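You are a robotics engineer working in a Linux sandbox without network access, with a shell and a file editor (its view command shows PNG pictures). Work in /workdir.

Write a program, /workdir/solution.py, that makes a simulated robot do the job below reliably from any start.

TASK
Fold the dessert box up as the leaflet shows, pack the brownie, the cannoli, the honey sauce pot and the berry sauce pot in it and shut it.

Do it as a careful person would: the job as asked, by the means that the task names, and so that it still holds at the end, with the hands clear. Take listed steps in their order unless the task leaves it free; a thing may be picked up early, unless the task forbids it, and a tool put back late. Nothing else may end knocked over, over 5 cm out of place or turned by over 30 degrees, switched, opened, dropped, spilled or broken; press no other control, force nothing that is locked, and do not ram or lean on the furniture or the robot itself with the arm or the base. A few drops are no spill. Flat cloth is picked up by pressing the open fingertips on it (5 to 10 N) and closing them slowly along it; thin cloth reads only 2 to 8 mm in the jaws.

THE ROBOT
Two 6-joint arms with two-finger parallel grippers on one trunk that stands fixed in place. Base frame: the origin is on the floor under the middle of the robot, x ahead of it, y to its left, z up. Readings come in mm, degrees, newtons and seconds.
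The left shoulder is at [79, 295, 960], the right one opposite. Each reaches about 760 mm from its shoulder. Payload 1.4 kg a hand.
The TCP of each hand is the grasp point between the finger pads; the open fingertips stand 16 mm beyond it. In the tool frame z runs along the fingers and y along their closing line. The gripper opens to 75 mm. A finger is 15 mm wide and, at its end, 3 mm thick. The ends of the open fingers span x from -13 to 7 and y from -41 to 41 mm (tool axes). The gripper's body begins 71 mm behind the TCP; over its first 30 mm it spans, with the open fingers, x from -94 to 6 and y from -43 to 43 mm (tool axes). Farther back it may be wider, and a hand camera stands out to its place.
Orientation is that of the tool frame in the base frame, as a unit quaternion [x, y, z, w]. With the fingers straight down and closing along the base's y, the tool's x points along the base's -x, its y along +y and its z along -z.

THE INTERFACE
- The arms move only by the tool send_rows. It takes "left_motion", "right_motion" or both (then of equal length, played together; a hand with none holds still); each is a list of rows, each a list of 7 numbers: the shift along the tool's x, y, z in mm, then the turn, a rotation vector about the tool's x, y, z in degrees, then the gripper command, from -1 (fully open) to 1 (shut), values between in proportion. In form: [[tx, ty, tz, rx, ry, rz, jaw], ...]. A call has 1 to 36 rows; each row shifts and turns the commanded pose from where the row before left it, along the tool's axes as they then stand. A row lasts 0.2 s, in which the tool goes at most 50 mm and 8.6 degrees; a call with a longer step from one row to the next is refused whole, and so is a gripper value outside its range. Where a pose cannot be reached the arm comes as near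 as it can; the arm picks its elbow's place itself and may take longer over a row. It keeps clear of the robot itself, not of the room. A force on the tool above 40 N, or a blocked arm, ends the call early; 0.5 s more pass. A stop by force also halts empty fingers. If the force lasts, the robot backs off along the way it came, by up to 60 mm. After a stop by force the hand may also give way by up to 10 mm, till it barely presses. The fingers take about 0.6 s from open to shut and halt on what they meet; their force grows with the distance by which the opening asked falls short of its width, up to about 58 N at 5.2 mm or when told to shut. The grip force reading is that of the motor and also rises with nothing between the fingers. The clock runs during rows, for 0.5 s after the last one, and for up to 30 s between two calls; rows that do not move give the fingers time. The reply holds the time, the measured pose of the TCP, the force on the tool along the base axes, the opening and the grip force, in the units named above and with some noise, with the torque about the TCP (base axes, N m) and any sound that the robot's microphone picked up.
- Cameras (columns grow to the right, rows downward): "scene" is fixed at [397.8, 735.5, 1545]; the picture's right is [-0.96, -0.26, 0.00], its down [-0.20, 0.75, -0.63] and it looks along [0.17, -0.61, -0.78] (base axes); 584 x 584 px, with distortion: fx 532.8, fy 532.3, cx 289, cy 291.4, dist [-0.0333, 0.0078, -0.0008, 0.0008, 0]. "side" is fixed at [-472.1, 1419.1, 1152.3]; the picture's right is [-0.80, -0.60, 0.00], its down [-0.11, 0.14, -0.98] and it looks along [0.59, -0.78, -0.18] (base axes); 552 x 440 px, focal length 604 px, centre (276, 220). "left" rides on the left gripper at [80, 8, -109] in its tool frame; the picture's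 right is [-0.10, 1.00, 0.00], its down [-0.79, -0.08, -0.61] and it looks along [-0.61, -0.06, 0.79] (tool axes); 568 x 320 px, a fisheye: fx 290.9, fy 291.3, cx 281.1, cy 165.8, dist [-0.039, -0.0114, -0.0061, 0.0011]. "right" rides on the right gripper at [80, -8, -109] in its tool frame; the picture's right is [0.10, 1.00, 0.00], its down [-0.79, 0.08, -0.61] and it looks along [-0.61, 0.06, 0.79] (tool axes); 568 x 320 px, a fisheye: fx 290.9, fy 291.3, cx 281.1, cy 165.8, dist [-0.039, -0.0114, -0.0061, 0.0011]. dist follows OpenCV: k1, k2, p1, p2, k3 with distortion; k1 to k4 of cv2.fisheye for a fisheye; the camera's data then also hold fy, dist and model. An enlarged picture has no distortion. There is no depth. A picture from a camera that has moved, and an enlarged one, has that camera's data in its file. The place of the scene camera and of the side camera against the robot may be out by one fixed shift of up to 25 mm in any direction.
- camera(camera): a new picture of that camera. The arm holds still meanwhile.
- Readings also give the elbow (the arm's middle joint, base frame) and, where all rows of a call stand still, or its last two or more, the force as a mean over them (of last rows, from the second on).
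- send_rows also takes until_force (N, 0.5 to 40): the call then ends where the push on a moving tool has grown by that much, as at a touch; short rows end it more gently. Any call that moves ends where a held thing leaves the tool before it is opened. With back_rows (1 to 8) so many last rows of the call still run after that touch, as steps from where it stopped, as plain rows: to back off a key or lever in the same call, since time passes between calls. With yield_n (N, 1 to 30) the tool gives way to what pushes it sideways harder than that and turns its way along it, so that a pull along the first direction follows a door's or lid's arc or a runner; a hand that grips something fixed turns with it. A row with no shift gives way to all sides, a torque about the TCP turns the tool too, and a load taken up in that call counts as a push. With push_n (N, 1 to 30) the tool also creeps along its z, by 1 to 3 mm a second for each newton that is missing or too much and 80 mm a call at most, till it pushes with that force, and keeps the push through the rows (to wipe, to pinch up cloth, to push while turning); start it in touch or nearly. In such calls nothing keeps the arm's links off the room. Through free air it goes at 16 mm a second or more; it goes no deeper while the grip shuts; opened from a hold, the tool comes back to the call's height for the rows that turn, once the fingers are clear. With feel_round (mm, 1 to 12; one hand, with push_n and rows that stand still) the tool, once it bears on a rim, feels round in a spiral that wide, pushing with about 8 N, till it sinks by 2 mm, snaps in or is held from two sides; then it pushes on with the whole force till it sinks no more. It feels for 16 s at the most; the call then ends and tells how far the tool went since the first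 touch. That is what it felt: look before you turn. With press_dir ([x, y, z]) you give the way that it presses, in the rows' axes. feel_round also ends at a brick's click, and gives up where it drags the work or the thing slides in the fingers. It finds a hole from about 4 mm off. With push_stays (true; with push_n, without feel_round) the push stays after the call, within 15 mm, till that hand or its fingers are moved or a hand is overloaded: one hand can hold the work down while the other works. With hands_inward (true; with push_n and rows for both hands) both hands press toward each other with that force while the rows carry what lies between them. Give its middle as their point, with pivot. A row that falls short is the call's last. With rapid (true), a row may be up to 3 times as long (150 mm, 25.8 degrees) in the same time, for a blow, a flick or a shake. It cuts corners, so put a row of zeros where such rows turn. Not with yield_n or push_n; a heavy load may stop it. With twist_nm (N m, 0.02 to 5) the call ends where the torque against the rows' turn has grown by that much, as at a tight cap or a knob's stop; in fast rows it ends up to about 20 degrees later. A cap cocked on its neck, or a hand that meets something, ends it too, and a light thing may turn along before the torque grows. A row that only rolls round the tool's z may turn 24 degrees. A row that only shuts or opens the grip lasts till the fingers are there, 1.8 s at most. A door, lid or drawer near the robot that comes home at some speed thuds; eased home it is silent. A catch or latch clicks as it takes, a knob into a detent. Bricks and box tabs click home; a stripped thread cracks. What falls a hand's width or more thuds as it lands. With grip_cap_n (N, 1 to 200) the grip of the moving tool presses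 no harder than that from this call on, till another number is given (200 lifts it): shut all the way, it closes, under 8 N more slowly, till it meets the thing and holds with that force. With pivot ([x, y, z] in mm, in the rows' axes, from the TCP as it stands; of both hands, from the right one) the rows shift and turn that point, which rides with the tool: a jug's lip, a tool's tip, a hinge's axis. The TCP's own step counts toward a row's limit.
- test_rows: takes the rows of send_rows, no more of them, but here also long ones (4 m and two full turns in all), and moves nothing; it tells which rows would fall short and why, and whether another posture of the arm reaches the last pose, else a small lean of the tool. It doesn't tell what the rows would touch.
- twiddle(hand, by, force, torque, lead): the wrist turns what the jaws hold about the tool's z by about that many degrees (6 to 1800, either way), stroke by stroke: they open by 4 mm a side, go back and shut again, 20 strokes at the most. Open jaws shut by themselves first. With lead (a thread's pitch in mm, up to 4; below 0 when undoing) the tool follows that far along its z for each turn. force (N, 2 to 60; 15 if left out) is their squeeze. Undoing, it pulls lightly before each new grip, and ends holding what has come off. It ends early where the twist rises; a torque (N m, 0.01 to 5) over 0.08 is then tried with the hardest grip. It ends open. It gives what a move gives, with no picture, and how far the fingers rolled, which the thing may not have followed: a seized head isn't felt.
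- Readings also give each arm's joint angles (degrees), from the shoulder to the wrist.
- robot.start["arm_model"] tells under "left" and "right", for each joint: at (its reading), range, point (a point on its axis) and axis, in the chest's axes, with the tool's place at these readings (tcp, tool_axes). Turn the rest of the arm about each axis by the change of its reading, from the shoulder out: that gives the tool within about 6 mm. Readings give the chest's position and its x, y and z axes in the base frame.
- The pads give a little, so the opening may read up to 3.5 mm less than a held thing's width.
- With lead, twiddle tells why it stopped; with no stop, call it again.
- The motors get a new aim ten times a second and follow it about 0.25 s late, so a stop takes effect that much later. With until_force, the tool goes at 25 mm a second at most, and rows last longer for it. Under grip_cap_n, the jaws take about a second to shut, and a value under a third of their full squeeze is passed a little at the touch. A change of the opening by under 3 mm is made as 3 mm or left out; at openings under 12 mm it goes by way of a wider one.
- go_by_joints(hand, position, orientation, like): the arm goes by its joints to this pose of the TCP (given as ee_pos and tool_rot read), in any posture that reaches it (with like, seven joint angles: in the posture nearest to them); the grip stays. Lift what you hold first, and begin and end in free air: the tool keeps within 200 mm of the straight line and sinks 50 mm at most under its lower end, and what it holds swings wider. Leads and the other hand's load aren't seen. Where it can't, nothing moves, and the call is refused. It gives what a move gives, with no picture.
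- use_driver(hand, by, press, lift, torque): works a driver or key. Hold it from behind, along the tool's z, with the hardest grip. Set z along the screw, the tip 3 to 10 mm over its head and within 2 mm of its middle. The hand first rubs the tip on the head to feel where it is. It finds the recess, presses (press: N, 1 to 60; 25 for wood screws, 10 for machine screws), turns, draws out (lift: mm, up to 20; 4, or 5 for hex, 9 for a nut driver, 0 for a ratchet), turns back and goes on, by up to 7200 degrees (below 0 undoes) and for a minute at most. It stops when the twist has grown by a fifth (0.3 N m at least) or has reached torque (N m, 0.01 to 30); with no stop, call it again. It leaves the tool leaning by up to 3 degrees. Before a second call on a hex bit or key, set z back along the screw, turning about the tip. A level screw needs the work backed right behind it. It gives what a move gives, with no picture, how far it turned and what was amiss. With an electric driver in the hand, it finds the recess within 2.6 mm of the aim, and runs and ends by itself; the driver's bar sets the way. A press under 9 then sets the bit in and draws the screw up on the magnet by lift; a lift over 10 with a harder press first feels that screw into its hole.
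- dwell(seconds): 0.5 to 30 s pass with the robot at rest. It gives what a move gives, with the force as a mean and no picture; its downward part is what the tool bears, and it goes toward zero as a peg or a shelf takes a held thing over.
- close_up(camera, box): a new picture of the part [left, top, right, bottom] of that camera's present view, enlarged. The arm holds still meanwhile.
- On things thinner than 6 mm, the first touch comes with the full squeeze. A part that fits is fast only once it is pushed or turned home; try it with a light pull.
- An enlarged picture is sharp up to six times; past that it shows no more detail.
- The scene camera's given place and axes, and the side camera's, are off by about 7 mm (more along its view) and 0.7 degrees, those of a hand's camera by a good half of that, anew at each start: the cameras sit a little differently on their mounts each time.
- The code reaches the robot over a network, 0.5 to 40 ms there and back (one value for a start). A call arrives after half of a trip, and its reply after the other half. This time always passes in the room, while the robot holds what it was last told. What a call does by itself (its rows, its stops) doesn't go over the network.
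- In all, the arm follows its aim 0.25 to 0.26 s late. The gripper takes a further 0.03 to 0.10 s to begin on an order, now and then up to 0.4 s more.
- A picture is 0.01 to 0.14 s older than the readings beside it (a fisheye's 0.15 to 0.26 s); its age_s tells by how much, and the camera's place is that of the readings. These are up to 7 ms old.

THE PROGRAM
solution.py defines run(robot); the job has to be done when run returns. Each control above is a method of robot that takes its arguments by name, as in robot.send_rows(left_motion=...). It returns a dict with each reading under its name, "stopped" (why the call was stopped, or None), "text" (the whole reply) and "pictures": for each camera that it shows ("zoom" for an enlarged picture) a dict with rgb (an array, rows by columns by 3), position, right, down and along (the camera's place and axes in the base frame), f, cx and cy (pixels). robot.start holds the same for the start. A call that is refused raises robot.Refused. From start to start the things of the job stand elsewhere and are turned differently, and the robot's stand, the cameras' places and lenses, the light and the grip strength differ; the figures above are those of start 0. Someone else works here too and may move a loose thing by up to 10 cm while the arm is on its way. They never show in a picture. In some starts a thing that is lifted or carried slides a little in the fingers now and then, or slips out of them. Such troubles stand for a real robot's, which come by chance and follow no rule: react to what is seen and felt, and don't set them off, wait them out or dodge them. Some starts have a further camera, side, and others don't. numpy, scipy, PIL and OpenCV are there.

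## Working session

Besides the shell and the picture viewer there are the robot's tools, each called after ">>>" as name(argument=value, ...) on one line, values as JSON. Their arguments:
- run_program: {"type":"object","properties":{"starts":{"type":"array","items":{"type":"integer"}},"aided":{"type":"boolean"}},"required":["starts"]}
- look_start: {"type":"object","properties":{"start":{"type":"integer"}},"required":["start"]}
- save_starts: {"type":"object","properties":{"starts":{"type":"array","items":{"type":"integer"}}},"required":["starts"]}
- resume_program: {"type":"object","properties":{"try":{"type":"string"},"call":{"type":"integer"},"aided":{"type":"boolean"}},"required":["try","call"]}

Start 0 reads:
time_s: 0.0
left_ee_pos: [365.7, 220.8, 951.6]
left_tool_rot: [0.003, 1.0, 0.003, 0.01]
left_force: [-1.0, -0.3, -0.5]
left_wrist_torque: [-0.01, -0.03, -0.04]
left_grip_width: 75.0
left_grasp_force: 0.1
left_joint angles: [13.1, 18.3, 0.0, 89.5, 71.2, 90.6, 12.7]
left_elbow: [159.9, 276.9, 1211.1]
right_ee_pos: [308.2, -131.9, 994.8]
right_tool_rot: [-0.008, 1.0, -0.004, 0.008]
right_force: [-0.4, 0.3, -0.7]
right_wrist_torque: [0.0, -0.04, -0.01]
right_grip_width: 75.0
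right_grasp_force: 0.1
right_joint angles: [30.5, 14.0, 0.0, 85.4, 80.1, 90.9, 29.6]
right_elbow: [132.0, -257.0, 1216.1]
chest position: [-0.1, -0.1, 960.1]
chest axes: [[1.0, -0.0002, 0.0], [0.0002, 1.0, 0.0], [0.0, 0.0, 1.0]]
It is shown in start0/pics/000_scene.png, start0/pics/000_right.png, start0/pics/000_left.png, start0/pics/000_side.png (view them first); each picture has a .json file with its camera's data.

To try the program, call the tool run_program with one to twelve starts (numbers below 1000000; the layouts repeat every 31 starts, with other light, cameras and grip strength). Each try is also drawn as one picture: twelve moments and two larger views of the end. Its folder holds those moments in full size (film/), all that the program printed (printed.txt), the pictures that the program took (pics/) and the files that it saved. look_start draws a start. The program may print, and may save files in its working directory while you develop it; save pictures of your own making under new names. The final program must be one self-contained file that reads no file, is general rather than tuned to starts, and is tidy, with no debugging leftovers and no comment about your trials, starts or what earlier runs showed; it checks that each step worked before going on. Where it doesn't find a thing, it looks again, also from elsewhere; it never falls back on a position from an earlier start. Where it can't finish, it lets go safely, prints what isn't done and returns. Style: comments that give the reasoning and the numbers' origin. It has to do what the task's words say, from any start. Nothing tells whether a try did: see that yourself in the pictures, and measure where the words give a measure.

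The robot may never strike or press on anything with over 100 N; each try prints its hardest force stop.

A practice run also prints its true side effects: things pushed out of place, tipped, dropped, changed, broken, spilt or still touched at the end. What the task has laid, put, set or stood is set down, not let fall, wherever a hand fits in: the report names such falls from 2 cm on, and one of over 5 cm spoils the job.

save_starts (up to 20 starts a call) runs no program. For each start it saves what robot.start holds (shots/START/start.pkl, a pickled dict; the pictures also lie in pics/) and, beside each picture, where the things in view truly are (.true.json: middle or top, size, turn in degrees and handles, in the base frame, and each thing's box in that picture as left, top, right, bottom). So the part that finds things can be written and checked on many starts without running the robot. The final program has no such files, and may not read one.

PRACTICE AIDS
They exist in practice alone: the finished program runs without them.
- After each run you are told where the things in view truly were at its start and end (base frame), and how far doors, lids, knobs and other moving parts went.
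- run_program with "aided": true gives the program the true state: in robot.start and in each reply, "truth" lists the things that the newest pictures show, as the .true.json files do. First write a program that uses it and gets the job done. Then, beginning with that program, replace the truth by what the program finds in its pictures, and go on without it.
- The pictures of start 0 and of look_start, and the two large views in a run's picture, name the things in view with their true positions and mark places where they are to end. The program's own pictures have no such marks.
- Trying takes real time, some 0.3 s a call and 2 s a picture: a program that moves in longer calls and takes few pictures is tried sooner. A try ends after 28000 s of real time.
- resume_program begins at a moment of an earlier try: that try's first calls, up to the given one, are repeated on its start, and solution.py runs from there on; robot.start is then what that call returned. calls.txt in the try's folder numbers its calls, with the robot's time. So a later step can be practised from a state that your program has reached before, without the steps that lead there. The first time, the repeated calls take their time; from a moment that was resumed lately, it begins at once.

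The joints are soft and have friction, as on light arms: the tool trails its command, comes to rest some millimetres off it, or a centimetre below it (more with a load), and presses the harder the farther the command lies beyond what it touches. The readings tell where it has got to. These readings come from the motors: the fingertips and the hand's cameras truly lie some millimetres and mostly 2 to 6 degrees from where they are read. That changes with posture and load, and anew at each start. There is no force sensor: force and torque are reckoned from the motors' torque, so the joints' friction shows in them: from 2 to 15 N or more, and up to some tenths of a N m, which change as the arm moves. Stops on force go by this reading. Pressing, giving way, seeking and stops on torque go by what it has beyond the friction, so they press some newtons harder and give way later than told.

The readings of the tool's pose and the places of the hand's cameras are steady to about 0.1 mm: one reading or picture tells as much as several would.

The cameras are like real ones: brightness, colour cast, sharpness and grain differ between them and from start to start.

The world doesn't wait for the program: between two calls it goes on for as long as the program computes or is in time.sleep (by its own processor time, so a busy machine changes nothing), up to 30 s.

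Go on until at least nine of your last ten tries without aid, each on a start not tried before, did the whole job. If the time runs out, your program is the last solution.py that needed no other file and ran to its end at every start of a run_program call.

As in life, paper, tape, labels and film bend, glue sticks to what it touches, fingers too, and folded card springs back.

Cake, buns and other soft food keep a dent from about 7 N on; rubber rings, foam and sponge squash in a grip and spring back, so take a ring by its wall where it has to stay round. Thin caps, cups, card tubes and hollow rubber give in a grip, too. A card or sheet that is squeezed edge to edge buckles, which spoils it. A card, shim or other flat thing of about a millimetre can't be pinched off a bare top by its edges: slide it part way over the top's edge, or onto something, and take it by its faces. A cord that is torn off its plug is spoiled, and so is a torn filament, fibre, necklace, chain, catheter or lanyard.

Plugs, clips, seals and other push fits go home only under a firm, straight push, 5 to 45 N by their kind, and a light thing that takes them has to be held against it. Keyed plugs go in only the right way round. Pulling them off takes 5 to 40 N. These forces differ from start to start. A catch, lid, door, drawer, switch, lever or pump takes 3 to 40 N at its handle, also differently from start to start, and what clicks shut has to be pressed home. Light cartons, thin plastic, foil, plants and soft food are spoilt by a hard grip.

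```bash
cd /workdir; ls -laR . | head -60; nproc; free -g; python3 -c "import numpy, scipy, cv2, PIL, sys; print(sys.version, numpy.__version__, scipy.__version__, cv2.__version__, PIL.__version__)"
```

```text
.:
total 16
drwxr-xr-x  4 agent agent 4096 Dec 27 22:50 .
drwxr-xr-x 22 root  root  4096 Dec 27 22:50 ..
drwxr-xr-x  2 agent agent 4096 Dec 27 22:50 pics
drwxr-xr-x  3 agent agent 4096 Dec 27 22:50 start0

./pics:
total 8
drwxr-xr-x 2 agent agent 4096 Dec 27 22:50 .
drwxr-xr-x 4 agent agent 4096 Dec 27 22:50 ..

./start0:
total 12
drwxr-xr-x 3 agent agent 4096 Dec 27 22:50 .
drwxr-xr-x 4 agent agent 4096 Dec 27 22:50 ..
drwxr-xr-x 2 agent agent 4096 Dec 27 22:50 pics

./start0/pics:
total 1584
drwxr-xr-x 2 agent agent   4096 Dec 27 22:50 .
drwxr-xr-x 3 agent agent   4096 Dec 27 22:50 ..
-rw-r--r-- 1 agent agent    274 Jan  1  1970 000_left.json
-rw-r--r-- 1 agent agent 283976 Jan  1  1970 000_left.png
-rw-r--r-- 1 agent agent    275 Jan  1  1970 000_right.json
-rw-r--r-- 1 agent agent 325449 Jan  1  1970 000_right.png
-rw-r--r-- 1 agent agent    276 Jan  1  1970 000_scene.json
-rw-r--r-- 1 agent agent 558084 Jan  1  1970 000_scene.png
-rw-r--r-- 1 agent agent    197 Jan  1  1970 000_side.json
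-rw-r--r-- 1 agent agent 418747 Jan  1  1970 000_side.png
2
               total        used        free      shared  buff/cache   available
Mem:               3           0           3           0           0           3
Swap:              0           0           0
3.13.15 (main, Aug  5 2026, 12:25:43) [GCC 15.3.0] 2.3.5 1.16.1 4.12.0 12.3.0
```

View /workdir/start0/pics/000_scene.png

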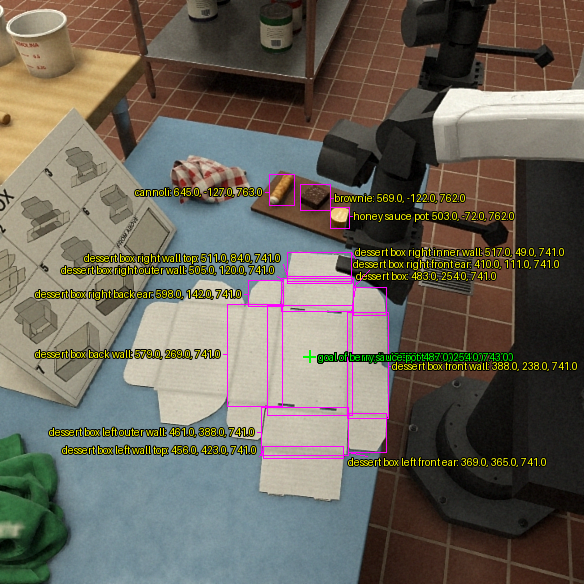

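View /workdir/start0/pics/000_right.png

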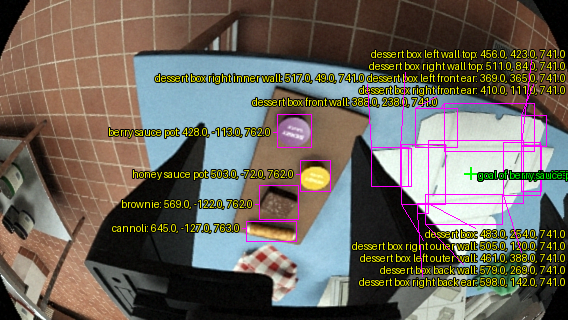

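View /workdir/start0/pics/000_left.png

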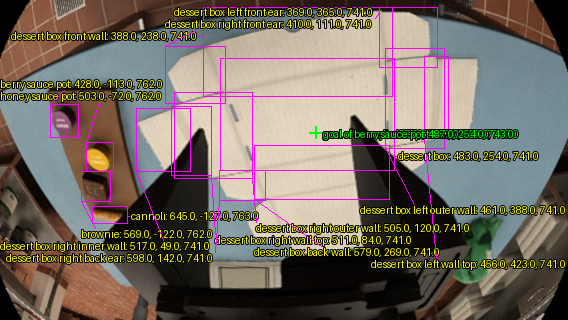

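View /workdir/start0/pics/000_side.png

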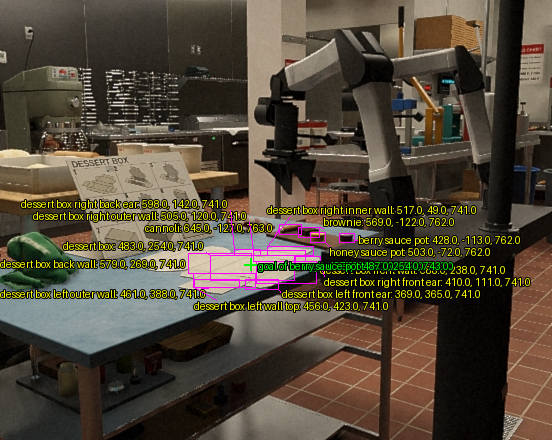

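>>> save_starts(starts=[0,1,2,3,4,5,6,7,8,9,10,11,12,13,14,15,16,17,18,19])

```text
shots/0: start.pkl, pics/000_scene.true.json, pics/000_right.true.json, pics/000_left.true.json, pics/000_side.true.json
shots/1: start.pkl, pics/000_scene.true.json, pics/000_right.true.json, pics/000_left.true.json, pics/000_side.true.json
shots/2: start.pkl, pics/000_scene.true.json, pics/000_right.true.json, pics/000_left.true.json, pics/000_side.true.json
shots/3: start.pkl, pics/000_scene.true.json, pics/000_right.true.json, pics/000_left.true.json, pics/000_side.true.json
shots/4: start.pkl, pics/000_scene.true.json, pics/000_right.true.json, pics/000_left.true.json, pics/000_side.true.json
shots/5: start.pkl, pics/000_scene.true.json, pics/000_right.true.json, pics/000_left.true.json, pics/000_side.true.json
shots/6: start.pkl, pics/000_scene.true.json, pics/000_right.true.json, pics/000_left.true.json, pics/000_side.true.json
shots/7: start.pkl, pics/000_scene.true.json, pics/000_right.true.json, pics/000_left.true.json, pics/000_side.true.json
shots/8: start.pkl, pics/000_scene.true.json, pics/000_right.true.json, pics/000_left.true.json, pics/000_side.true.json
shots/9: start.pkl, pics/000_scene.true.json, pics/000_right.true.json, pics/000_left.true.json, pics/000_side.true.json
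shots/10: start.pkl, pics/000_scene.true.json, pics/000_right.true.json, pics/000_left.true.json, pics/000_side.true.json
shots/11: start.pkl, pics/000_scene.true.json, pics/000_right.true.json, pics/000_left.true.json, pics/000_side.true.json
shots/12: start.pkl, pics/000_scene.true.json, pics/000_right.true.json, pics/000_left.true.json, pics/000_side.true.json
shots/13: start.pkl, pics/000_scene.true.json, pics/000_right.true.json, pics/000_left.true.json, pics/000_side.true.json
shots/14: start.pkl, pics/000_scene.true.json, pics/000_right.true.json, pics/000_left.true.json, pics/000_side.true.json
shots/15: start.pkl, pics/000_scene.true.json, pics/000_right.true.json, pics/000_left.true.json, pics/000_side.true.json
shots/16: start.pkl, pics/000_scene.true.json, pics/000_right.true.json, pics/000_left.true.json, pics/000_side.true.json
shots/17: start.pkl, pics/000_scene.true.json, pics/000_right.true.json, pics/000_left.true.json, pics/000_side.true.json
shots/18: start.pkl, pics/000_scene.true.json, pics/000_right.true.json, pics/000_left.true.json, pics/000_side.true.json
shots/19: start.pkl, pics/000_scene.true.json, pics/000_right.true.json, pics/000_left.true.json, pics/000_side.true.json
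```

```bash
cd /workdir; cat start0/pics/*.json; ls -R shots | head -40
```

```text
{"position": [282.9, 229.0, 1058.2], "right": [0.1039, 0.9945, 0.0085], "down": [0.7748, -0.0862, 0.6262], "along": [0.6235, -0.0584, -0.7796], "f": 290.9, "cx": 281.1, "cy": 165.8, "fy": 291.3, "dist": [-0.039, -0.0114, -0.0061, 0.0011], "model": "fisheye", "age_s": 0.226}{"position": [226.1, -139.6, 1102.7], "right": [-0.1131, 0.9936, -0.0098], "down": [0.7759, 0.0946, 0.6237], "along": [0.6206, 0.0629, -0.7816], "f": 290.9, "cx": 281.1, "cy": 165.8, "fy": 291.3, "dist": [-0.039, -0.0114, -0.0061, 0.0011], "model": "fisheye", "age_s": 0.242}{"position": [397.8, 735.5, 1545.0], "right": [-0.9647, -0.2633, 0.0], "down": [-0.2049, 0.7509, -0.6279], "along": [0.1653, -0.6057, -0.7783], "f": 532.8, "cx": 289.0, "cy": 291.4, "fy": 532.3, "dist": [-0.0333, 0.0078, -0.0008, 0.0008, 0], "model": "radial", "age_s": 0.132}{"position": [-472.1, 1419.1, 1152.3], "right": [-0.797, -0.604, 0.0], "down": [-0.1068, 0.1409, -0.9842], "along": [0.5945, -0.7844, -0.1768], "f": 604.4, "cx": 276.0, "cy": 220.0, "age_s": 0.128}shots:
0
1
10
11
12
13
14
15
16
17
18
19
2
3
4
5
6
7
8
9

shots/0:
pics
start.pkl

shots/0/pics:
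000_left.json
000_left.png
000_left.true.json
000_right.json
000_right.png
000_right.true.json
000_scene.json
000_scene.png
000_scene.true.json
000_side.json
000_side.png
000_side.true.json
```

>>> save_starts(starts=[20,21,22,23,24,25,26,27,28,29,30])

```text
shots/20: start.pkl, pics/000_scene.true.json, pics/000_right.true.json, pics/000_left.true.json, pics/000_side.true.json
shots/21: start.pkl, pics/000_scene.true.json, pics/000_right.true.json, pics/000_left.true.json, pics/000_side.true.json
shots/22: start.pkl, pics/000_scene.true.json, pics/000_right.true.json, pics/000_left.true.json, pics/000_side.true.json
shots/23: start.pkl, pics/000_scene.true.json, pics/000_right.true.json, pics/000_left.true.json, pics/000_side.true.json
shots/24: start.pkl, pics/000_scene.true.json, pics/000_right.true.json, pics/000_left.true.json, pics/000_side.true.json
shots/25: start.pkl, pics/000_scene.true.json, pics/000_right.true.json, pics/000_left.true.json, pics/000_side.true.json
shots/26: start.pkl, pics/000_scene.true.json, pics/000_right.true.json, pics/000_left.true.json, pics/000_side.true.json
shots/27: start.pkl, pics/000_scene.true.json, pics/000_right.true.json, pics/000_left.true.json, pics/000_side.true.json
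shots/28: start.pkl, pics/000_scene.true.json, pics/000_right.true.json, pics/000_left.true.json, pics/000_side.true.json
shots/29: start.pkl, pics/000_scene.true.json, pics/000_right.true.json, pics/000_left.true.json, pics/000_side.true.json
shots/30: start.pkl, pics/000_scene.true.json, pics/000_right.true.json, pics/000_left.true.json, pics/000_side.true.json
```

```bash
cd /workdir; cat shots/0/pics/000_scene.true.json; echo; python3 -c "
import pickle
d=pickle.load(open('shots/0/start.pkl','rb'))
for k,v in d.items():
    if k=='pictures':
        for c,p in v.items(): print(c,{a:(b if a!='rgb' else b.shape) for a,b in p.items()})
    else: print(k,v)
"
```

```text
{"time_s": 0.0, "things": [{"name": "dessert box", "centre": [483.0, 254.0, 741.0], "size": [206.0, 128.0, 3.0], "yaw": -81.0, "tilt": 0, "foot_top_z": [740.0, 743.0], "box": [267, 305, 352, 415]}, {"name": "brownie", "centre": [569.0, -122.0, 762.0], "size": [50.0, 46.0, 20.0], "yaw": -110.0, "tilt": 0, "foot_top_z": [752.0, 772.0], "box": [300, 184, 330, 210]}, {"name": "dessert box inside", "top": [487.0, 254.0, 743.0], "size": [162.0, 101.0], "yaw": -81.0}, {"name": "cannoli", "centre": [645.0, -127.0, 763.0], "size": [86.0, 27.0, 22.0], "yaw": -98.0, "tilt": 0, "foot_top_z": [752.0, 774.0], "box": [269, 174, 294, 205]}, {"name": "honey sauce pot", "centre": [503.0, -72.0, 762.0], "size": [44.0, 44.0, 21.0], "yaw": -102.0, "tilt": 0, "foot_top_z": [752.0, 773.0], "box": [330, 207, 349, 228]}, {"name": "berry sauce pot", "centre": [428.0, -113.0, 762.0], "size": [44.0, 44.0, 21.0], "yaw": -102.0, "tilt": 0, "foot_top_z": [752.0, 773.0]}, {"name": "dessert box front wall", "centre": [388.0, 238.0, 741.0], "moves": "turns", "axis": [-0.16, 0.99, 0.0], "pivot": [420.0, 243.0, 741.0], "now": 0.0, "shut_open":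 [90.0, 0.0], "box": [347, 312, 388, 418]}, {"name": "dessert box right front ear", "centre": [410.0, 111.0, 741.0], "handles": [[418.0, 89.0, 741.0]], "moves": "turns", "axis": [-0.99, -0.16, 0.0], "pivot": [404.0, 139.0, 741.0], "now": -0.0, "shut_open": [90.0, 0.0], "box": [353, 287, 386, 315]}, {"name": "dessert box left front ear", "centre": [369.0, 365.0, 741.0], "handles": [[369.0, 389.0, 741.0]], "moves": "turns", "axis": [0.99, 0.16, 0.0], "pivot": [371.0, 337.0, 741.0], "now": -0.0, "shut_open": [90.0, 0.0], "box": [348, 413, 386, 452]}, {"name": "dessert box right outer wall", "centre": [505.0, 120.0, 741.0], "moves": "turns", "axis": [-0.99, -0.16, 0.0], "pivot": [500.0, 152.0, 741.0], "now": 0.0, "shut_open": [90.0, 0.0], "box": [281, 278, 353, 311]}, {"name": "dessert box left outer wall", "centre": [461.0, 388.0, 741.0], "moves": "turns", "axis": [0.99, 0.16, 0.0], "pivot": [467.0, 356.0, 741.0], "now": 0.0, "shut_open": [90.0, 0.0], "box": [261, 407, 348, 455]}, {"name": "dessert box right wall top", "centre": [511.0, 84.0, 741.0], "moves": "turns", "axis": [-0.99, -0.16, 0.0], "pivot": [511.0, 88.0, 741.0], "now": 0.0, "shut_open": [90.0, 0.0], "box": [287, 276, 351, 283]}, {"name": "dessert box back wall", "centre": [579.0, 269.0, 741.0], "moves": "turns", "axis": [0.16, -0.99, 0.0], "pivot": [547.0, 264.0, 741.0], "now": -0.0, "shut_open": [90.0, 0.0], "box": [227, 304, 282, 406]}, {"name": "dessert box left wall top", "centre": [456.0, 423.0, 741.0], "moves": "turns", "axis": [0.99, 0.16, 0.0], "pivot": [456.0, 420.0, 741.0], "now": 0.0, "shut_open": [90.0, 0.0], "box": [263, 446, 343, 458]}, {"name": "dessert box right inner wall", "centre": [517.0, 49.0, 741.0], "handles": [[521.0, 25.0, 741.0]], "moves": "turns", "axis": [-0.99, -0.16, 0.0], "pivot":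 [512.0, 81.0, 741.0], "now": 0.0, "shut_open": [90.0, 0.0], "box": [287, 252, 351, 281]}, {"name": "dessert box right back ear", "centre": [598.0, 142.0, 741.0], "handles": [[598.0, 119.0, 741.0]], "moves": "turns", "axis": [-0.99, -0.16, 0.0], "pivot": [596.0, 171.0, 741.0], "now": 0.0, "shut_open": [90.0, 0.0], "box": [248, 280, 283, 306]}]}
stopped None
text time_s: 0.0
left_ee_pos: [365.7, 220.8, 951.6]
left_tool_rot: [0.003, 1.0, 0.003, 0.01]
left_force: [-1.0, -0.3, -0.5]
left_wrist_torque: [-0.01, -0.03, -0.04]
left_grip_width: 75.0
left_grasp_force: 0.1
left_joint angles: [13.1, 18.3, 0.0, 89.5, 71.2, 90.6, 12.7]
left_elbow: [159.9, 276.9, 1211.1]
right_ee_pos: [308.2, -131.9, 994.8]
right_tool_rot: [-0.008, 1.0, -0.004, 0.008]
right_force: [-0.4, 0.3, -0.7]
right_wrist_torque: [0.0, -0.04, -0.01]
right_grip_width: 75.0
right_grasp_force: 0.1
right_joint angles: [30.5, 14.0, 0.0, 85.4, 80.1, 90.9, 29.6]
right_elbow: [132.0, -257.0, 1216.1]
chest position: [-0.1, -0.1, 960.1]
chest axes: [[1.0, -0.0002, 0.0], [0.0002, 1.0, 0.0], [0.0, 0.0, 1.0]]
time_s 0.0
left_ee_pos [365.7, 220.8, 951.6]
left_tool_rot [0.003, 1.0, 0.003, 0.01]
left_force [-1.0, -0.3, -0.5]
left_wrist_torque [-0.01, -0.03, -0.04]
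left_grip_width 75.0
left_grasp_force 0.1
left_joint angles [13.1, 18.3, 0.0, 89.5, 71.2, 90.6, 12.7]
left_elbow [159.9, 276.9, 1211.1]
right_ee_pos [308.2, -131.9, 994.8]
right_tool_rot [-0.008, 1.0, -0.004, 0.008]
right_force [-0.4, 0.3, -0.7]
right_wrist_torque [0.0, -0.04, -0.01]
right_grip_width 75.0
right_grasp_force 0.1
right_joint angles [30.5, 14.0, 0.0, 85.4, 80.1, 90.9, 29.6]
right_elbow [132.0, -257.0, 1216.1]
chest position [-0.1, -0.1, 960.1]
chest axes [[1.0, -0.0002, 0.0], [0.0002, 1.0, 0.0], [0.0, 0.0, 1.0]]
scene {'position': array([ 397.8,  735.5, 1545. ]), 'right': array([-0.9647, -0.2633,  0.    ]), 'down': array([-0.2049,  0.7509, -0.6279]), 'along': array([ 0.1653, -0.6057, -0.7783]), 'f': 532.8, 'cx': 289.0, 'cy': 291.4, 'fy': 532.3, 'dist': array([-0.0333,  0.0078, -0.0008,  0.0008,  0.    ]), 'model': 'radial', 'age_s': 0.132, 'rgb': (584, 584, 3)}
right {'position': array([ 226.1, -139.6, 1102.7]), 'right': array([-0.1131,  0.9936, -0.0098]), 'down': array([0.7759, 0.0946, 0.6237]), 'along': array([ 0.6206,  0.0629, -0.7816]), 'f': 290.9, 'cx': 281.1, 'cy': 165.8, 'fy': 291.3, 'dist': array([-0.039 , -0.0114, -0.0061,  0.0011]), 'model': 'fisheye', 'age_s': 0.242, 'rgb': (320, 568, 3)}
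left {'position': array([ 282.9,  229. , 1058.2]), 'right': array([0.1039, 0.9945, 0.0085]), 'down': array([ 0.7748, -0.0862,  0.6262]), 'along': array([ 0.6235, -0.0584, -0.7796]), 'f': 290.9, 'cx': 281.1, 'cy': 165.8, 'fy': 291.3, 'dist': array([-0.039 , -0.0114, -0.0061,  0.0011]), 'model': 'fisheye', 'age_s': 0.226, 'rgb': (320, 568, 3)}
side {'position': array([-472.1, 1419.1, 1152.3]), 'right': array([-0.797, -0.604,  0.   ]), 'down': array([-0.1068,  0.1409, -0.9842]), 'along': array([ 0.5945, -0.7844, -0.1768]), 'f': 604.4, 'cx': 276.0, 'cy': 220.0, 'age_s': 0.128, 'rgb': (440, 552, 3)}
arm_model {'left': {'at': [13.08, 18.33, 0.0, 89.5, 71.22, 90.59, 12.7], 'range': [[-148.0, 173.0], [-88.0, 118.0], [0.0, 0.0], [2.0, 175.0], [-88.0, 88.0], [2.0, 178.0], [-118.0, 118.0]], 'point': [[60.0, 300.0, -40.9], [79.5, 295.4, 0.0], [79.5, 295.4, 0.0], [160.3, 276.7, 250.6], [405.4, 219.7, 232.7], [445.1, 210.5, 159.4], [407.3, 219.7, 123.4]], 'axis': [[0.0, 0.0, -1.0], [0.2263, 0.9741, 0.0], [0.0, 0.0, 0.0], [0.2263, 0.9741, 0.0], [0.2263, 0.9741, 0.0], [0.9739, -0.2263, 0.0166], [-0.0185, -0.0063, 0.9998]], 'slides': [False, False, False, False, False, False, False], 'tcp': [365.7, 220.8, -8.3], 'tool_axes': [[-0.9998, 0.0065, -0.0185], [0.0064, 1.0, 0.0064], [0.0185, 0.0063, -0.9998]]}, 'right': {'at': [30.46, 14.0, 0.0, 85.36, 80.13, 90.87, 29.56], 'range': [[-148.0, 173.0], [-88.0, 118.0], [0.0, 0.0], [2.0, 175.0], [-88.0, 88.0], [2.0, 178.0], [-118.0, 118.0]], 'point': [[60.0, -300.0, -40.9], [77.2, -289.8, 0.0], [77.2, -289.8, 0.0], [132.3, -257.5, 256.2], [349.1, -130.0, 275.5], [383.7, -109.6, 201.9], [350.2, -130.0, 166.2]], 'axis': [[0.0, 0.0, 1.0], [-0.5069, 0.862, 0.0], [0.0, 0.0, 0.0], [-0.5069, 0.862, 0.0], [-0.5069, 0.862, 0.0], [-0.862, -0.5069, -0.0089],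 [0.0154, -0.0086, -0.9998]], 'slides': [False, False, False, False, False, False, False], 'tcp': [308.2, -131.8, 34.6], 'tool_axes': [[-0.9998, -0.0157, -0.0152], [-0.0155, 0.9998, -0.0088], [0.0154, -0.0086, -0.9998]]}}
```

```bash
cd /workdir; python3 -c "
import pickle, numpy as np, cv2, json
ims=[]
for s in range(31):
    d=pickle.load(open(f'shots/{s}/start.pkl','rb'))
    p=d['pictures']
    print(s, list(p), p['scene']['rgb'].shape, p['scene']['position'], round(p['scene']['f']), p['left']['rgb'].shape, d['left_ee_pos'], d['right_ee_pos'])
    im=cv2.resize(p['scene']['rgb'],(400,400)); cv2.putText(im,str(s),(5,25),0,0.9,(255,255,0),2)
    ims.append(im)
ims.append(np.zeros_like(ims[0]))
for k in range(2):
    g=np.vstack([np.hstack(ims[k*16+r*4:k*16+r*4+4]) for r in range(4)])
    cv2.imwrite(f'pics/grid{k}.png',g[:,:,::-1])
"
```

```text
0 ['scene', 'right', 'left', 'side'] (584, 584, 3) [ 397.8  735.5 1545. ] 533 (320, 568, 3) [365.7, 220.8, 951.6] [308.2, -131.9, 994.8]
1 ['scene', 'right', 'left', 'side'] (584, 584, 3) [-380.  -783.  1994.9] 752 (320, 568, 3) [332.8, 216.7, 950.6] [323.2, -79.9, 952.5]
2 ['scene', 'right', 'left', 'side'] (584, 584, 3) [ -46.8 1463.7 1783.4] 752 (320, 568, 3) [288.4, 166.9, 994.0] [310.5, -120.3, 986.8]
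3 ['scene', 'right', 'left', 'side'] (584, 584, 3) [1141.6  553.7 1732.1] 731 (320, 568, 3) [318.5, 86.4, 952.3] [370.7, -203.0, 950.6]
4 ['scene', 'right', 'left', 'side'] (584, 584, 3) [  57.   670.4 1582.7] 459 (320, 568, 3) [325.2, 230.2, 949.6] [374.0, -447.5, 952.7]
5 ['scene', 'right', 'left', 'side'] (584, 584, 3) [-257.7  609.5 1752.9] 633 (320, 568, 3) [316.9, 105.8, 951.1] [239.8, -485.3, 998.8]
6 ['scene', 'right', 'left', 'side'] (584, 584, 3) [ 991.7  121.  1632.2] 625 (320, 568, 3) [298.0, 154.0, 971.3] [282.1, -431.0, 947.7]
7 ['scene', 'right', 'left', 'side'] (584, 584, 3) [ 200.9  765.8 1933.9] 675 (320, 568, 3) [265.3, 74.0, 995.5] [255.8, -473.8, 992.7]
8 ['scene', 'right', 'left', 'side'] (584, 584, 3) [ 149.1  997.6 1659.7] 704 (320, 568, 3) [320.2, 105.2, 983.0] [313.8, -240.0, 950.4]
9 ['scene', 'right', 'left', 'side'] (584, 584, 3) [ -10.8  711.2 1395.5] 484 (320, 568, 3) [309.3, 135.9, 951.8] [344.5, -191.4, 950.8]
10 ['scene', 'right', 'left', 'side'] (584, 584, 3) [ 939.1  331.6 1548.8] 522 (320, 568, 3) [313.2, 108.1, 951.7] [295.5, -151.1, 1022.1]
11 ['scene', 'right', 'left', 'side'] (584, 584, 3) [ 315.   717.8 1521.1] 508 (320, 568, 3) [319.0, 99.7, 951.8] [339.3, -200.5, 977.5]
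12 ['scene', 'right', 'left', 'side'] (584, 584, 3) [ 244.5  451.2 1649.8] 488 (320, 568, 3) [267.5, 41.9, 992.9] [271.2, -577.1, 951.6]
13 ['scene', 'right', 'left', 'side'] (584, 584, 3) [ 304.7  691.1 1557.1] 506 (320, 568, 3) [295.9, 162.0, 1012.3] [301.8, -141.3, 986.4]
14 ['scene', 'right', 'left', 'side'] (584, 584, 3) [  47.3  386.4 1634.9] 430 (320, 568, 3) [320.3, 105.8, 972.6] [258.6, -467.6, 1001.3]
15 ['scene', 'right', 'left', 'side'] (584, 584, 3) [-511.6 1005.7 1860.1] 752 (320, 568, 3) [268.1, 42.5, 953.0] [321.0, -231.5, 1005.5]
16 ['scene', 'right', 'left', 'side'] (584, 584, 3) [-201.9  692.8 2281.1] 752 (320, 568, 3) [308.0, 140.4, 1016.2] [311.7, -542.7, 954.2]
17 ['scene', 'right', 'left', 'side'] (584, 584, 3) [ 278.   480.6 1682.4] 458 (320, 568, 3) [262.4, 83.5, 1006.0] [259.5, -466.8, 1013.4]
18 ['scene', 'right', 'left', 'side'] (584, 584, 3) [ 611.5  798.4 1865. ] 697 (320, 568, 3) [270.2, 53.6, 981.4] [317.8, -235.9, 1002.6]
19 ['scene', 'right', 'left', 'side'] (584, 584, 3) [ 129.5 -593.1 1666.8] 638 (320, 568, 3) [274.9, 21.3, 953.8] [226.1, -607.6, 951.1]
20 ['scene', 'right', 'left', 'side'] (584, 584, 3) [ -56.7  672.3 1882.7] 597 (320, 568, 3) [348.4, 193.8, 952.0] [356.7, -173.3, 950.9]
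21 ['scene', 'right', 'left', 'side'] (584, 584, 3) [  75.7  635.7 1969.3] 636 (320, 568, 3) [308.1, 123.3, 952.4] [309.3, -545.1, 952.8]
22 ['scene', 'right', 'left', 'side'] (584, 584, 3) [ 397.4  854.6 1484.6] 499 (320, 568, 3) [333.6, 293.6, 950.2] [294.9, -411.4, 998.3]
23 ['scene', 'right', 'left', 'side'] (584, 584, 3) [ 250.7 1029.4 1621.6] 733 (320, 568, 3) [322.6, 76.4, 953.0] [237.0, -483.2, 1023.0]
24 ['scene', 'right', 'left', 'side'] (584, 584, 3) [ 126.8 1015.6 1644.4] 752 (320, 568, 3) [254.8, 93.0, 1012.9] [321.2, -527.1, 951.8]
25 ['scene', 'right', 'left', 'side'] (584, 584, 3) [-319.7  752.2 2166.7] 752 (320, 568, 3) [267.9, 67.0, 982.7] [319.3, -275.4, 950.4]
26 ['scene', 'right', 'left', 'side'] (584, 584, 3) [ 363.6  796.9 1507.5] 504 (320, 568, 3) [317.9, 237.7, 949.4] [285.6, -422.2, 993.8]
27 ['scene', 'right', 'left', 'side'] (584, 584, 3) [ 310.3  635.5 1574.6] 514 (320, 568, 3) [262.7, 68.1, 1004.6] [361.1, -156.1, 952.5]
28 ['scene', 'right', 'left', 'side'] (584, 584, 3) [ 335.3  660.2 1623.6] 556 (320, 568, 3) [288.1, 170.7, 980.5] [316.1, -109.3, 951.2]
29 ['scene', 'right', 'left', 'side'] (584, 584, 3) [ 126.8  887.3 1773.5] 643 (320, 568, 3) [315.7, 103.4, 952.0] [345.5, -193.6, 950.4]
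30 ['scene', 'right', 'left', 'side'] (584, 584, 3) [-1.4000e+00  1.0318e+03  1.6072e+03] 752 (320, 568, 3) [285.1, 180.9, 1006.4] [344.5, -504.6, 953.1]
```

```bash
cd /workdir; python3 -c "
import json,glob
for s in range(31):
    T={}
    for f in glob.glob(f'shots/{s}/pics/*.true.json'):
        for t in json.load(open(f))['things']: T[t['name']]=t
    b=T['dessert box']
    print(s,b['centre'],b['size'],b['yaw'],'|',' '.join(f\"{n.split()[0]}:{T[n]['centre']},{T[n]['size']},{T[n]['yaw']}\" for n in ['brownie','cannoli','honey sauce pot','berry sauce pot'] if n in T).replace('.0','').replace(', ',','), [n for n in T if not n.startswith('dessert') and n not in ['brownie','cannoli','honey sauce pot','berry sauce pot']])
"
```

```text
0 [483.0, 254.0, 741.0] [206.0, 128.0, 3.0] -81.0 | brownie:[569,-122,762],[50,46,20],-110 cannoli:[645,-127,763],[86,27,22],-98 honey:[503,-72,762],[44,44,21],-102 berry:[428,-113,762],[44,44,21],-102 []
1 [357.0, 297.0, 741.0] [206.0, 128.0, 3.0] -77.0 | brownie:[434,-118,762],[50,46,20],-102 cannoli:[510,-113,763],[86,27,22],-90 honey:[361,-78,762],[44,44,21],-94 berry:[293,-129,762],[44,44,21],-94 []
2 [376.0, 270.0, 741.0] [206.0, 128.0, 3.0] -54.0 | brownie:[468,-131,762],[50,46,20],-89 cannoli:[541,-110,763],[86,27,22],-77 honey:[389,-107,762],[44,44,21],-81 berry:[333,-171,762],[44,44,21],-81 []
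3 [330.0, 202.0, 741.0] [206.0, 128.0, 3.0] -60.0 | brownie:[364,-189,762],[50,46,20],47 cannoli:[297,-154,763],[86,27,22],59 honey:[405,-261,762],[44,44,21],55 berry:[490,-253,762],[44,44,21],55 []
4 [353.0, 314.0, 741.0] [206.0, 128.0, 3.0] -82.0 | brownie:[476,-63,762],[50,46,20],-101 cannoli:[551,-56,763],[86,27,22],-89 honey:[402,-24,762],[44,44,21],-93 berry:[335,-76,762],[44,44,21],-93 []
5 [407.0, 167.0, 741.0] [206.0, 128.0, 3.0] -89.0 | brownie:[471,-222,762],[50,46,20],-95 cannoli:[545,-207,763],[86,27,22],-83 honey:[394,-191,762],[44,44,21],-87 berry:[332,-249,762],[44,44,21],-87 []
6 [380.0, 289.0, 741.0] [206.0, 128.0, 3.0] -110.0 | brownie:[468,-105,762],[50,46,20],-90 cannoli:[541,-85,763],[86,27,22],-78 honey:[389,-82,762],[44,44,21],-82 berry:[333,-145,762],[44,44,21],-82 []
7 [420.0, 234.0, 741.0] [206.0, 128.0, 3.0] -101.0 | brownie:[541,-264,762],[50,46,20],171 cannoli:[549,-339,763],[86,27,22],-177 honey:[577,-190,762],[44,44,21],179 berry:[524,-123,762],[44,44,21],179 []
8 [343.0, 141.0, 741.0] [206.0, 128.0, 3.0] -61.0 | brownie:[426,-225,762],[50,46,20],-104 cannoli:[501,-223,763],[86,27,22],-92 honey:[355,-182,762],[44,44,21],-96 berry:[284,-230,762],[44,44,21],-96 []
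9 [338.0, 219.0, 741.0] [206.0, 128.0, 3.0] -64.0 | brownie:[399,-148,762],[50,46,20],27 cannoli:[348,-93,763],[86,27,22],39 honey:[414,-229,762],[44,44,21],35 berry:[497,-250,762],[44,44,21],35 []
10 [329.0, 201.0, 741.0] [206.0, 128.0, 3.0] -62.0 | brownie:[420,-233,762],[50,46,20],-105 cannoli:[495,-232,763],[86,27,22],-93 honey:[349,-189,762],[44,44,21],-97 berry:[278,-236,762],[44,44,21],-97 []
11 [443.0, 226.0, 741.0] [206.0, 128.0, 3.0] -82.0 | brownie:[457,-248,762],[50,46,20],135 cannoli:[420,-314,763],[86,27,22],147 honey:[531,-210,762],[44,44,21],143 berry:[527,-125,762],[44,44,21],143 []
12 [453.0, 117.0, 741.0] [206.0, 128.0, 3.0] -57.0 | brownie:[492,-315,762],[50,46,20],176 cannoli:[507,-389,763],[86,27,22],-172 honey:[521,-238,762],[44,44,21],-176 berry:[462,-177,762],[44,44,21],-176 []
13 [395.0, 214.0, 741.0] [206.0, 128.0, 3.0] -92.0 | brownie:[525,-168,762],[50,46,20],-94 cannoli:[599,-153,763],[86,27,22],-82 honey:[447,-139,762],[44,44,21],-86 berry:[387,-198,762],[44,44,21],-86 []
14 [472.0, 198.0, 741.0] [206.0, 128.0, 3.0] -87.0 | brownie:[507,-161,762],[50,46,20],66 cannoli:[432,-151,763],[86,27,22],78 honey:[570,-215,762],[44,44,21],74 berry:[647,-180,762],[44,44,21],74 []
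15 [374.0, 199.0, 741.0] [206.0, 128.0, 3.0] -89.0 | brownie:[401,-317,762],[50,46,20],-161 cannoli:[443,-379,763],[86,27,22],-149 honey:[398,-234,762],[44,44,21],-153 berry:[320,-201,762],[44,44,21],-153 []
16 [450.0, 202.0, 741.0] [206.0, 128.0, 3.0] -102.0 | brownie:[493,-176,762],[50,46,20],27 cannoli:[442,-120,763],[86,27,22],39 honey:[507,-257,762],[44,44,21],35 berry:[590,-279,762],[44,44,21],35 []
17 [479.0, 187.0, 741.0] [206.0, 128.0, 3.0] -79.0 | brownie:[575,-166,762],[50,46,20],-98 cannoli:[650,-156,763],[86,27,22],-86 honey:[500,-130,762],[44,44,21],-90 berry:[435,-185,762],[44,44,21],-90 []
18 [426.0, 179.0, 741.0] [206.0, 128.0, 3.0] -53.0 | brownie:[412,-257,762],[50,46,20],54 cannoli:[341,-231,763],[86,27,22],66 honey:[462,-323,762],[44,44,21],62 berry:[545,-305,762],[44,44,21],62 []
19 [414.0, 41.0, 741.0] [206.0, 128.0, 3.0] -97.0 | brownie:[485,-306,762],[50,46,20],-39 cannoli:[516,-237,763],[86,27,22],-27 honey:[416,-352,762],[44,44,21],-31 berry:[429,-436,762],[44,44,21],-31 []
20 [439.0, 201.0, 741.0] [206.0, 128.0, 3.0] -100.0 | brownie:[525,-116,762],[50,46,20],-55 cannoli:[573,-57,763],[86,27,22],-43 honey:[447,-142,762],[44,44,21],-47 berry:[437,-227,762],[44,44,21],-47 []
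21 [386.0, 152.0, 741.0] [206.0, 128.0, 3.0] -87.0 | brownie:[471,-182,762],[50,46,20],-103 cannoli:[546,-178,763],[86,27,22],-91 honey:[399,-141,762],[44,44,21],-95 berry:[329,-190,762],[44,44,21],-95 []
22 [456.0, 334.0, 741.0] [206.0, 128.0, 3.0] -84.0 | brownie:[573,-41,762],[50,46,20],-94 cannoli:[647,-25,763],[86,27,22],-82 honey:[495,-11,762],[44,44,21],-86 berry:[435,-71,762],[44,44,21],-86 []
23 [383.0, 190.0, 741.0] [206.0, 128.0, 3.0] -104.0 | brownie:[496,-208,762],[50,46,20],-7 cannoli:[485,-133,763],[86,27,22],5 honey:[463,-284,762],[44,44,21],1 berry:[519,-348,762],[44,44,21],1 []
24 [316.0, 212.0, 741.0] [206.0, 128.0, 3.0] -112.0 | brownie:[421,-176,762],[50,46,20],-99 cannoli:[496,-167,763],[86,27,22],-87 honey:[347,-140,762],[44,44,21],-91 berry:[281,-194,762],[44,44,21],-91 []
25 [365.0, 120.0, 741.0] [206.0, 128.0, 3.0] -97.0 | brownie:[402,-265,762],[50,46,20],85 cannoli:[328,-278,763],[86,27,22],97 honey:[479,-297,762],[44,44,21],93 berry:[541,-239,762],[44,44,21],93 []
26 [432.0, 316.0, 741.0] [206.0, 128.0, 3.0] -118.0 | brownie:[526,-97,762],[50,46,20],-110 cannoli:[602,-103,763],[86,27,22],-98 honey:[460,-47,762],[44,44,21],-102 berry:[385,-87,762],[44,44,21],-102 []
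27 [420.0, 181.0, 741.0] [206.0, 128.0, 3.0] -68.0 | brownie:[467,-232,762],[50,46,20],-111 cannoli:[542,-239,763],[86,27,22],-99 honey:[401,-181,762],[44,44,21],-103 berry:[326,-220,762],[44,44,21],-103 []
28 [427.0, 243.0, 741.0] [206.0, 128.0, 3.0] -117.0 | brownie:[516,-93,762],[50,46,20],-97 cannoli:[591,-82,763],[86,27,22],-85 honey:[441,-60,762],[44,44,21],-89 berry:[376,-116,762],[44,44,21],-89 []
29 [421.0, 152.0, 741.0] [206.0, 128.0, 3.0] -109.0 | brownie:[524,-163,762],[50,46,20],-93 cannoli:[597,-146,763],[86,27,22],-81 honey:[446,-135,762],[44,44,21],-85 berry:[386,-196,762],[44,44,21],-85 []
30 [384.0, 224.0, 741.0] [206.0, 128.0, 3.0] -98.0 | brownie:[481,-116,762],[50,46,20],-101 cannoli:[556,-109,763],[86,27,22],-89 honey:[408,-77,762],[44,44,21],-93 berry:[340,-129,762],[44,44,21],-93 []
```

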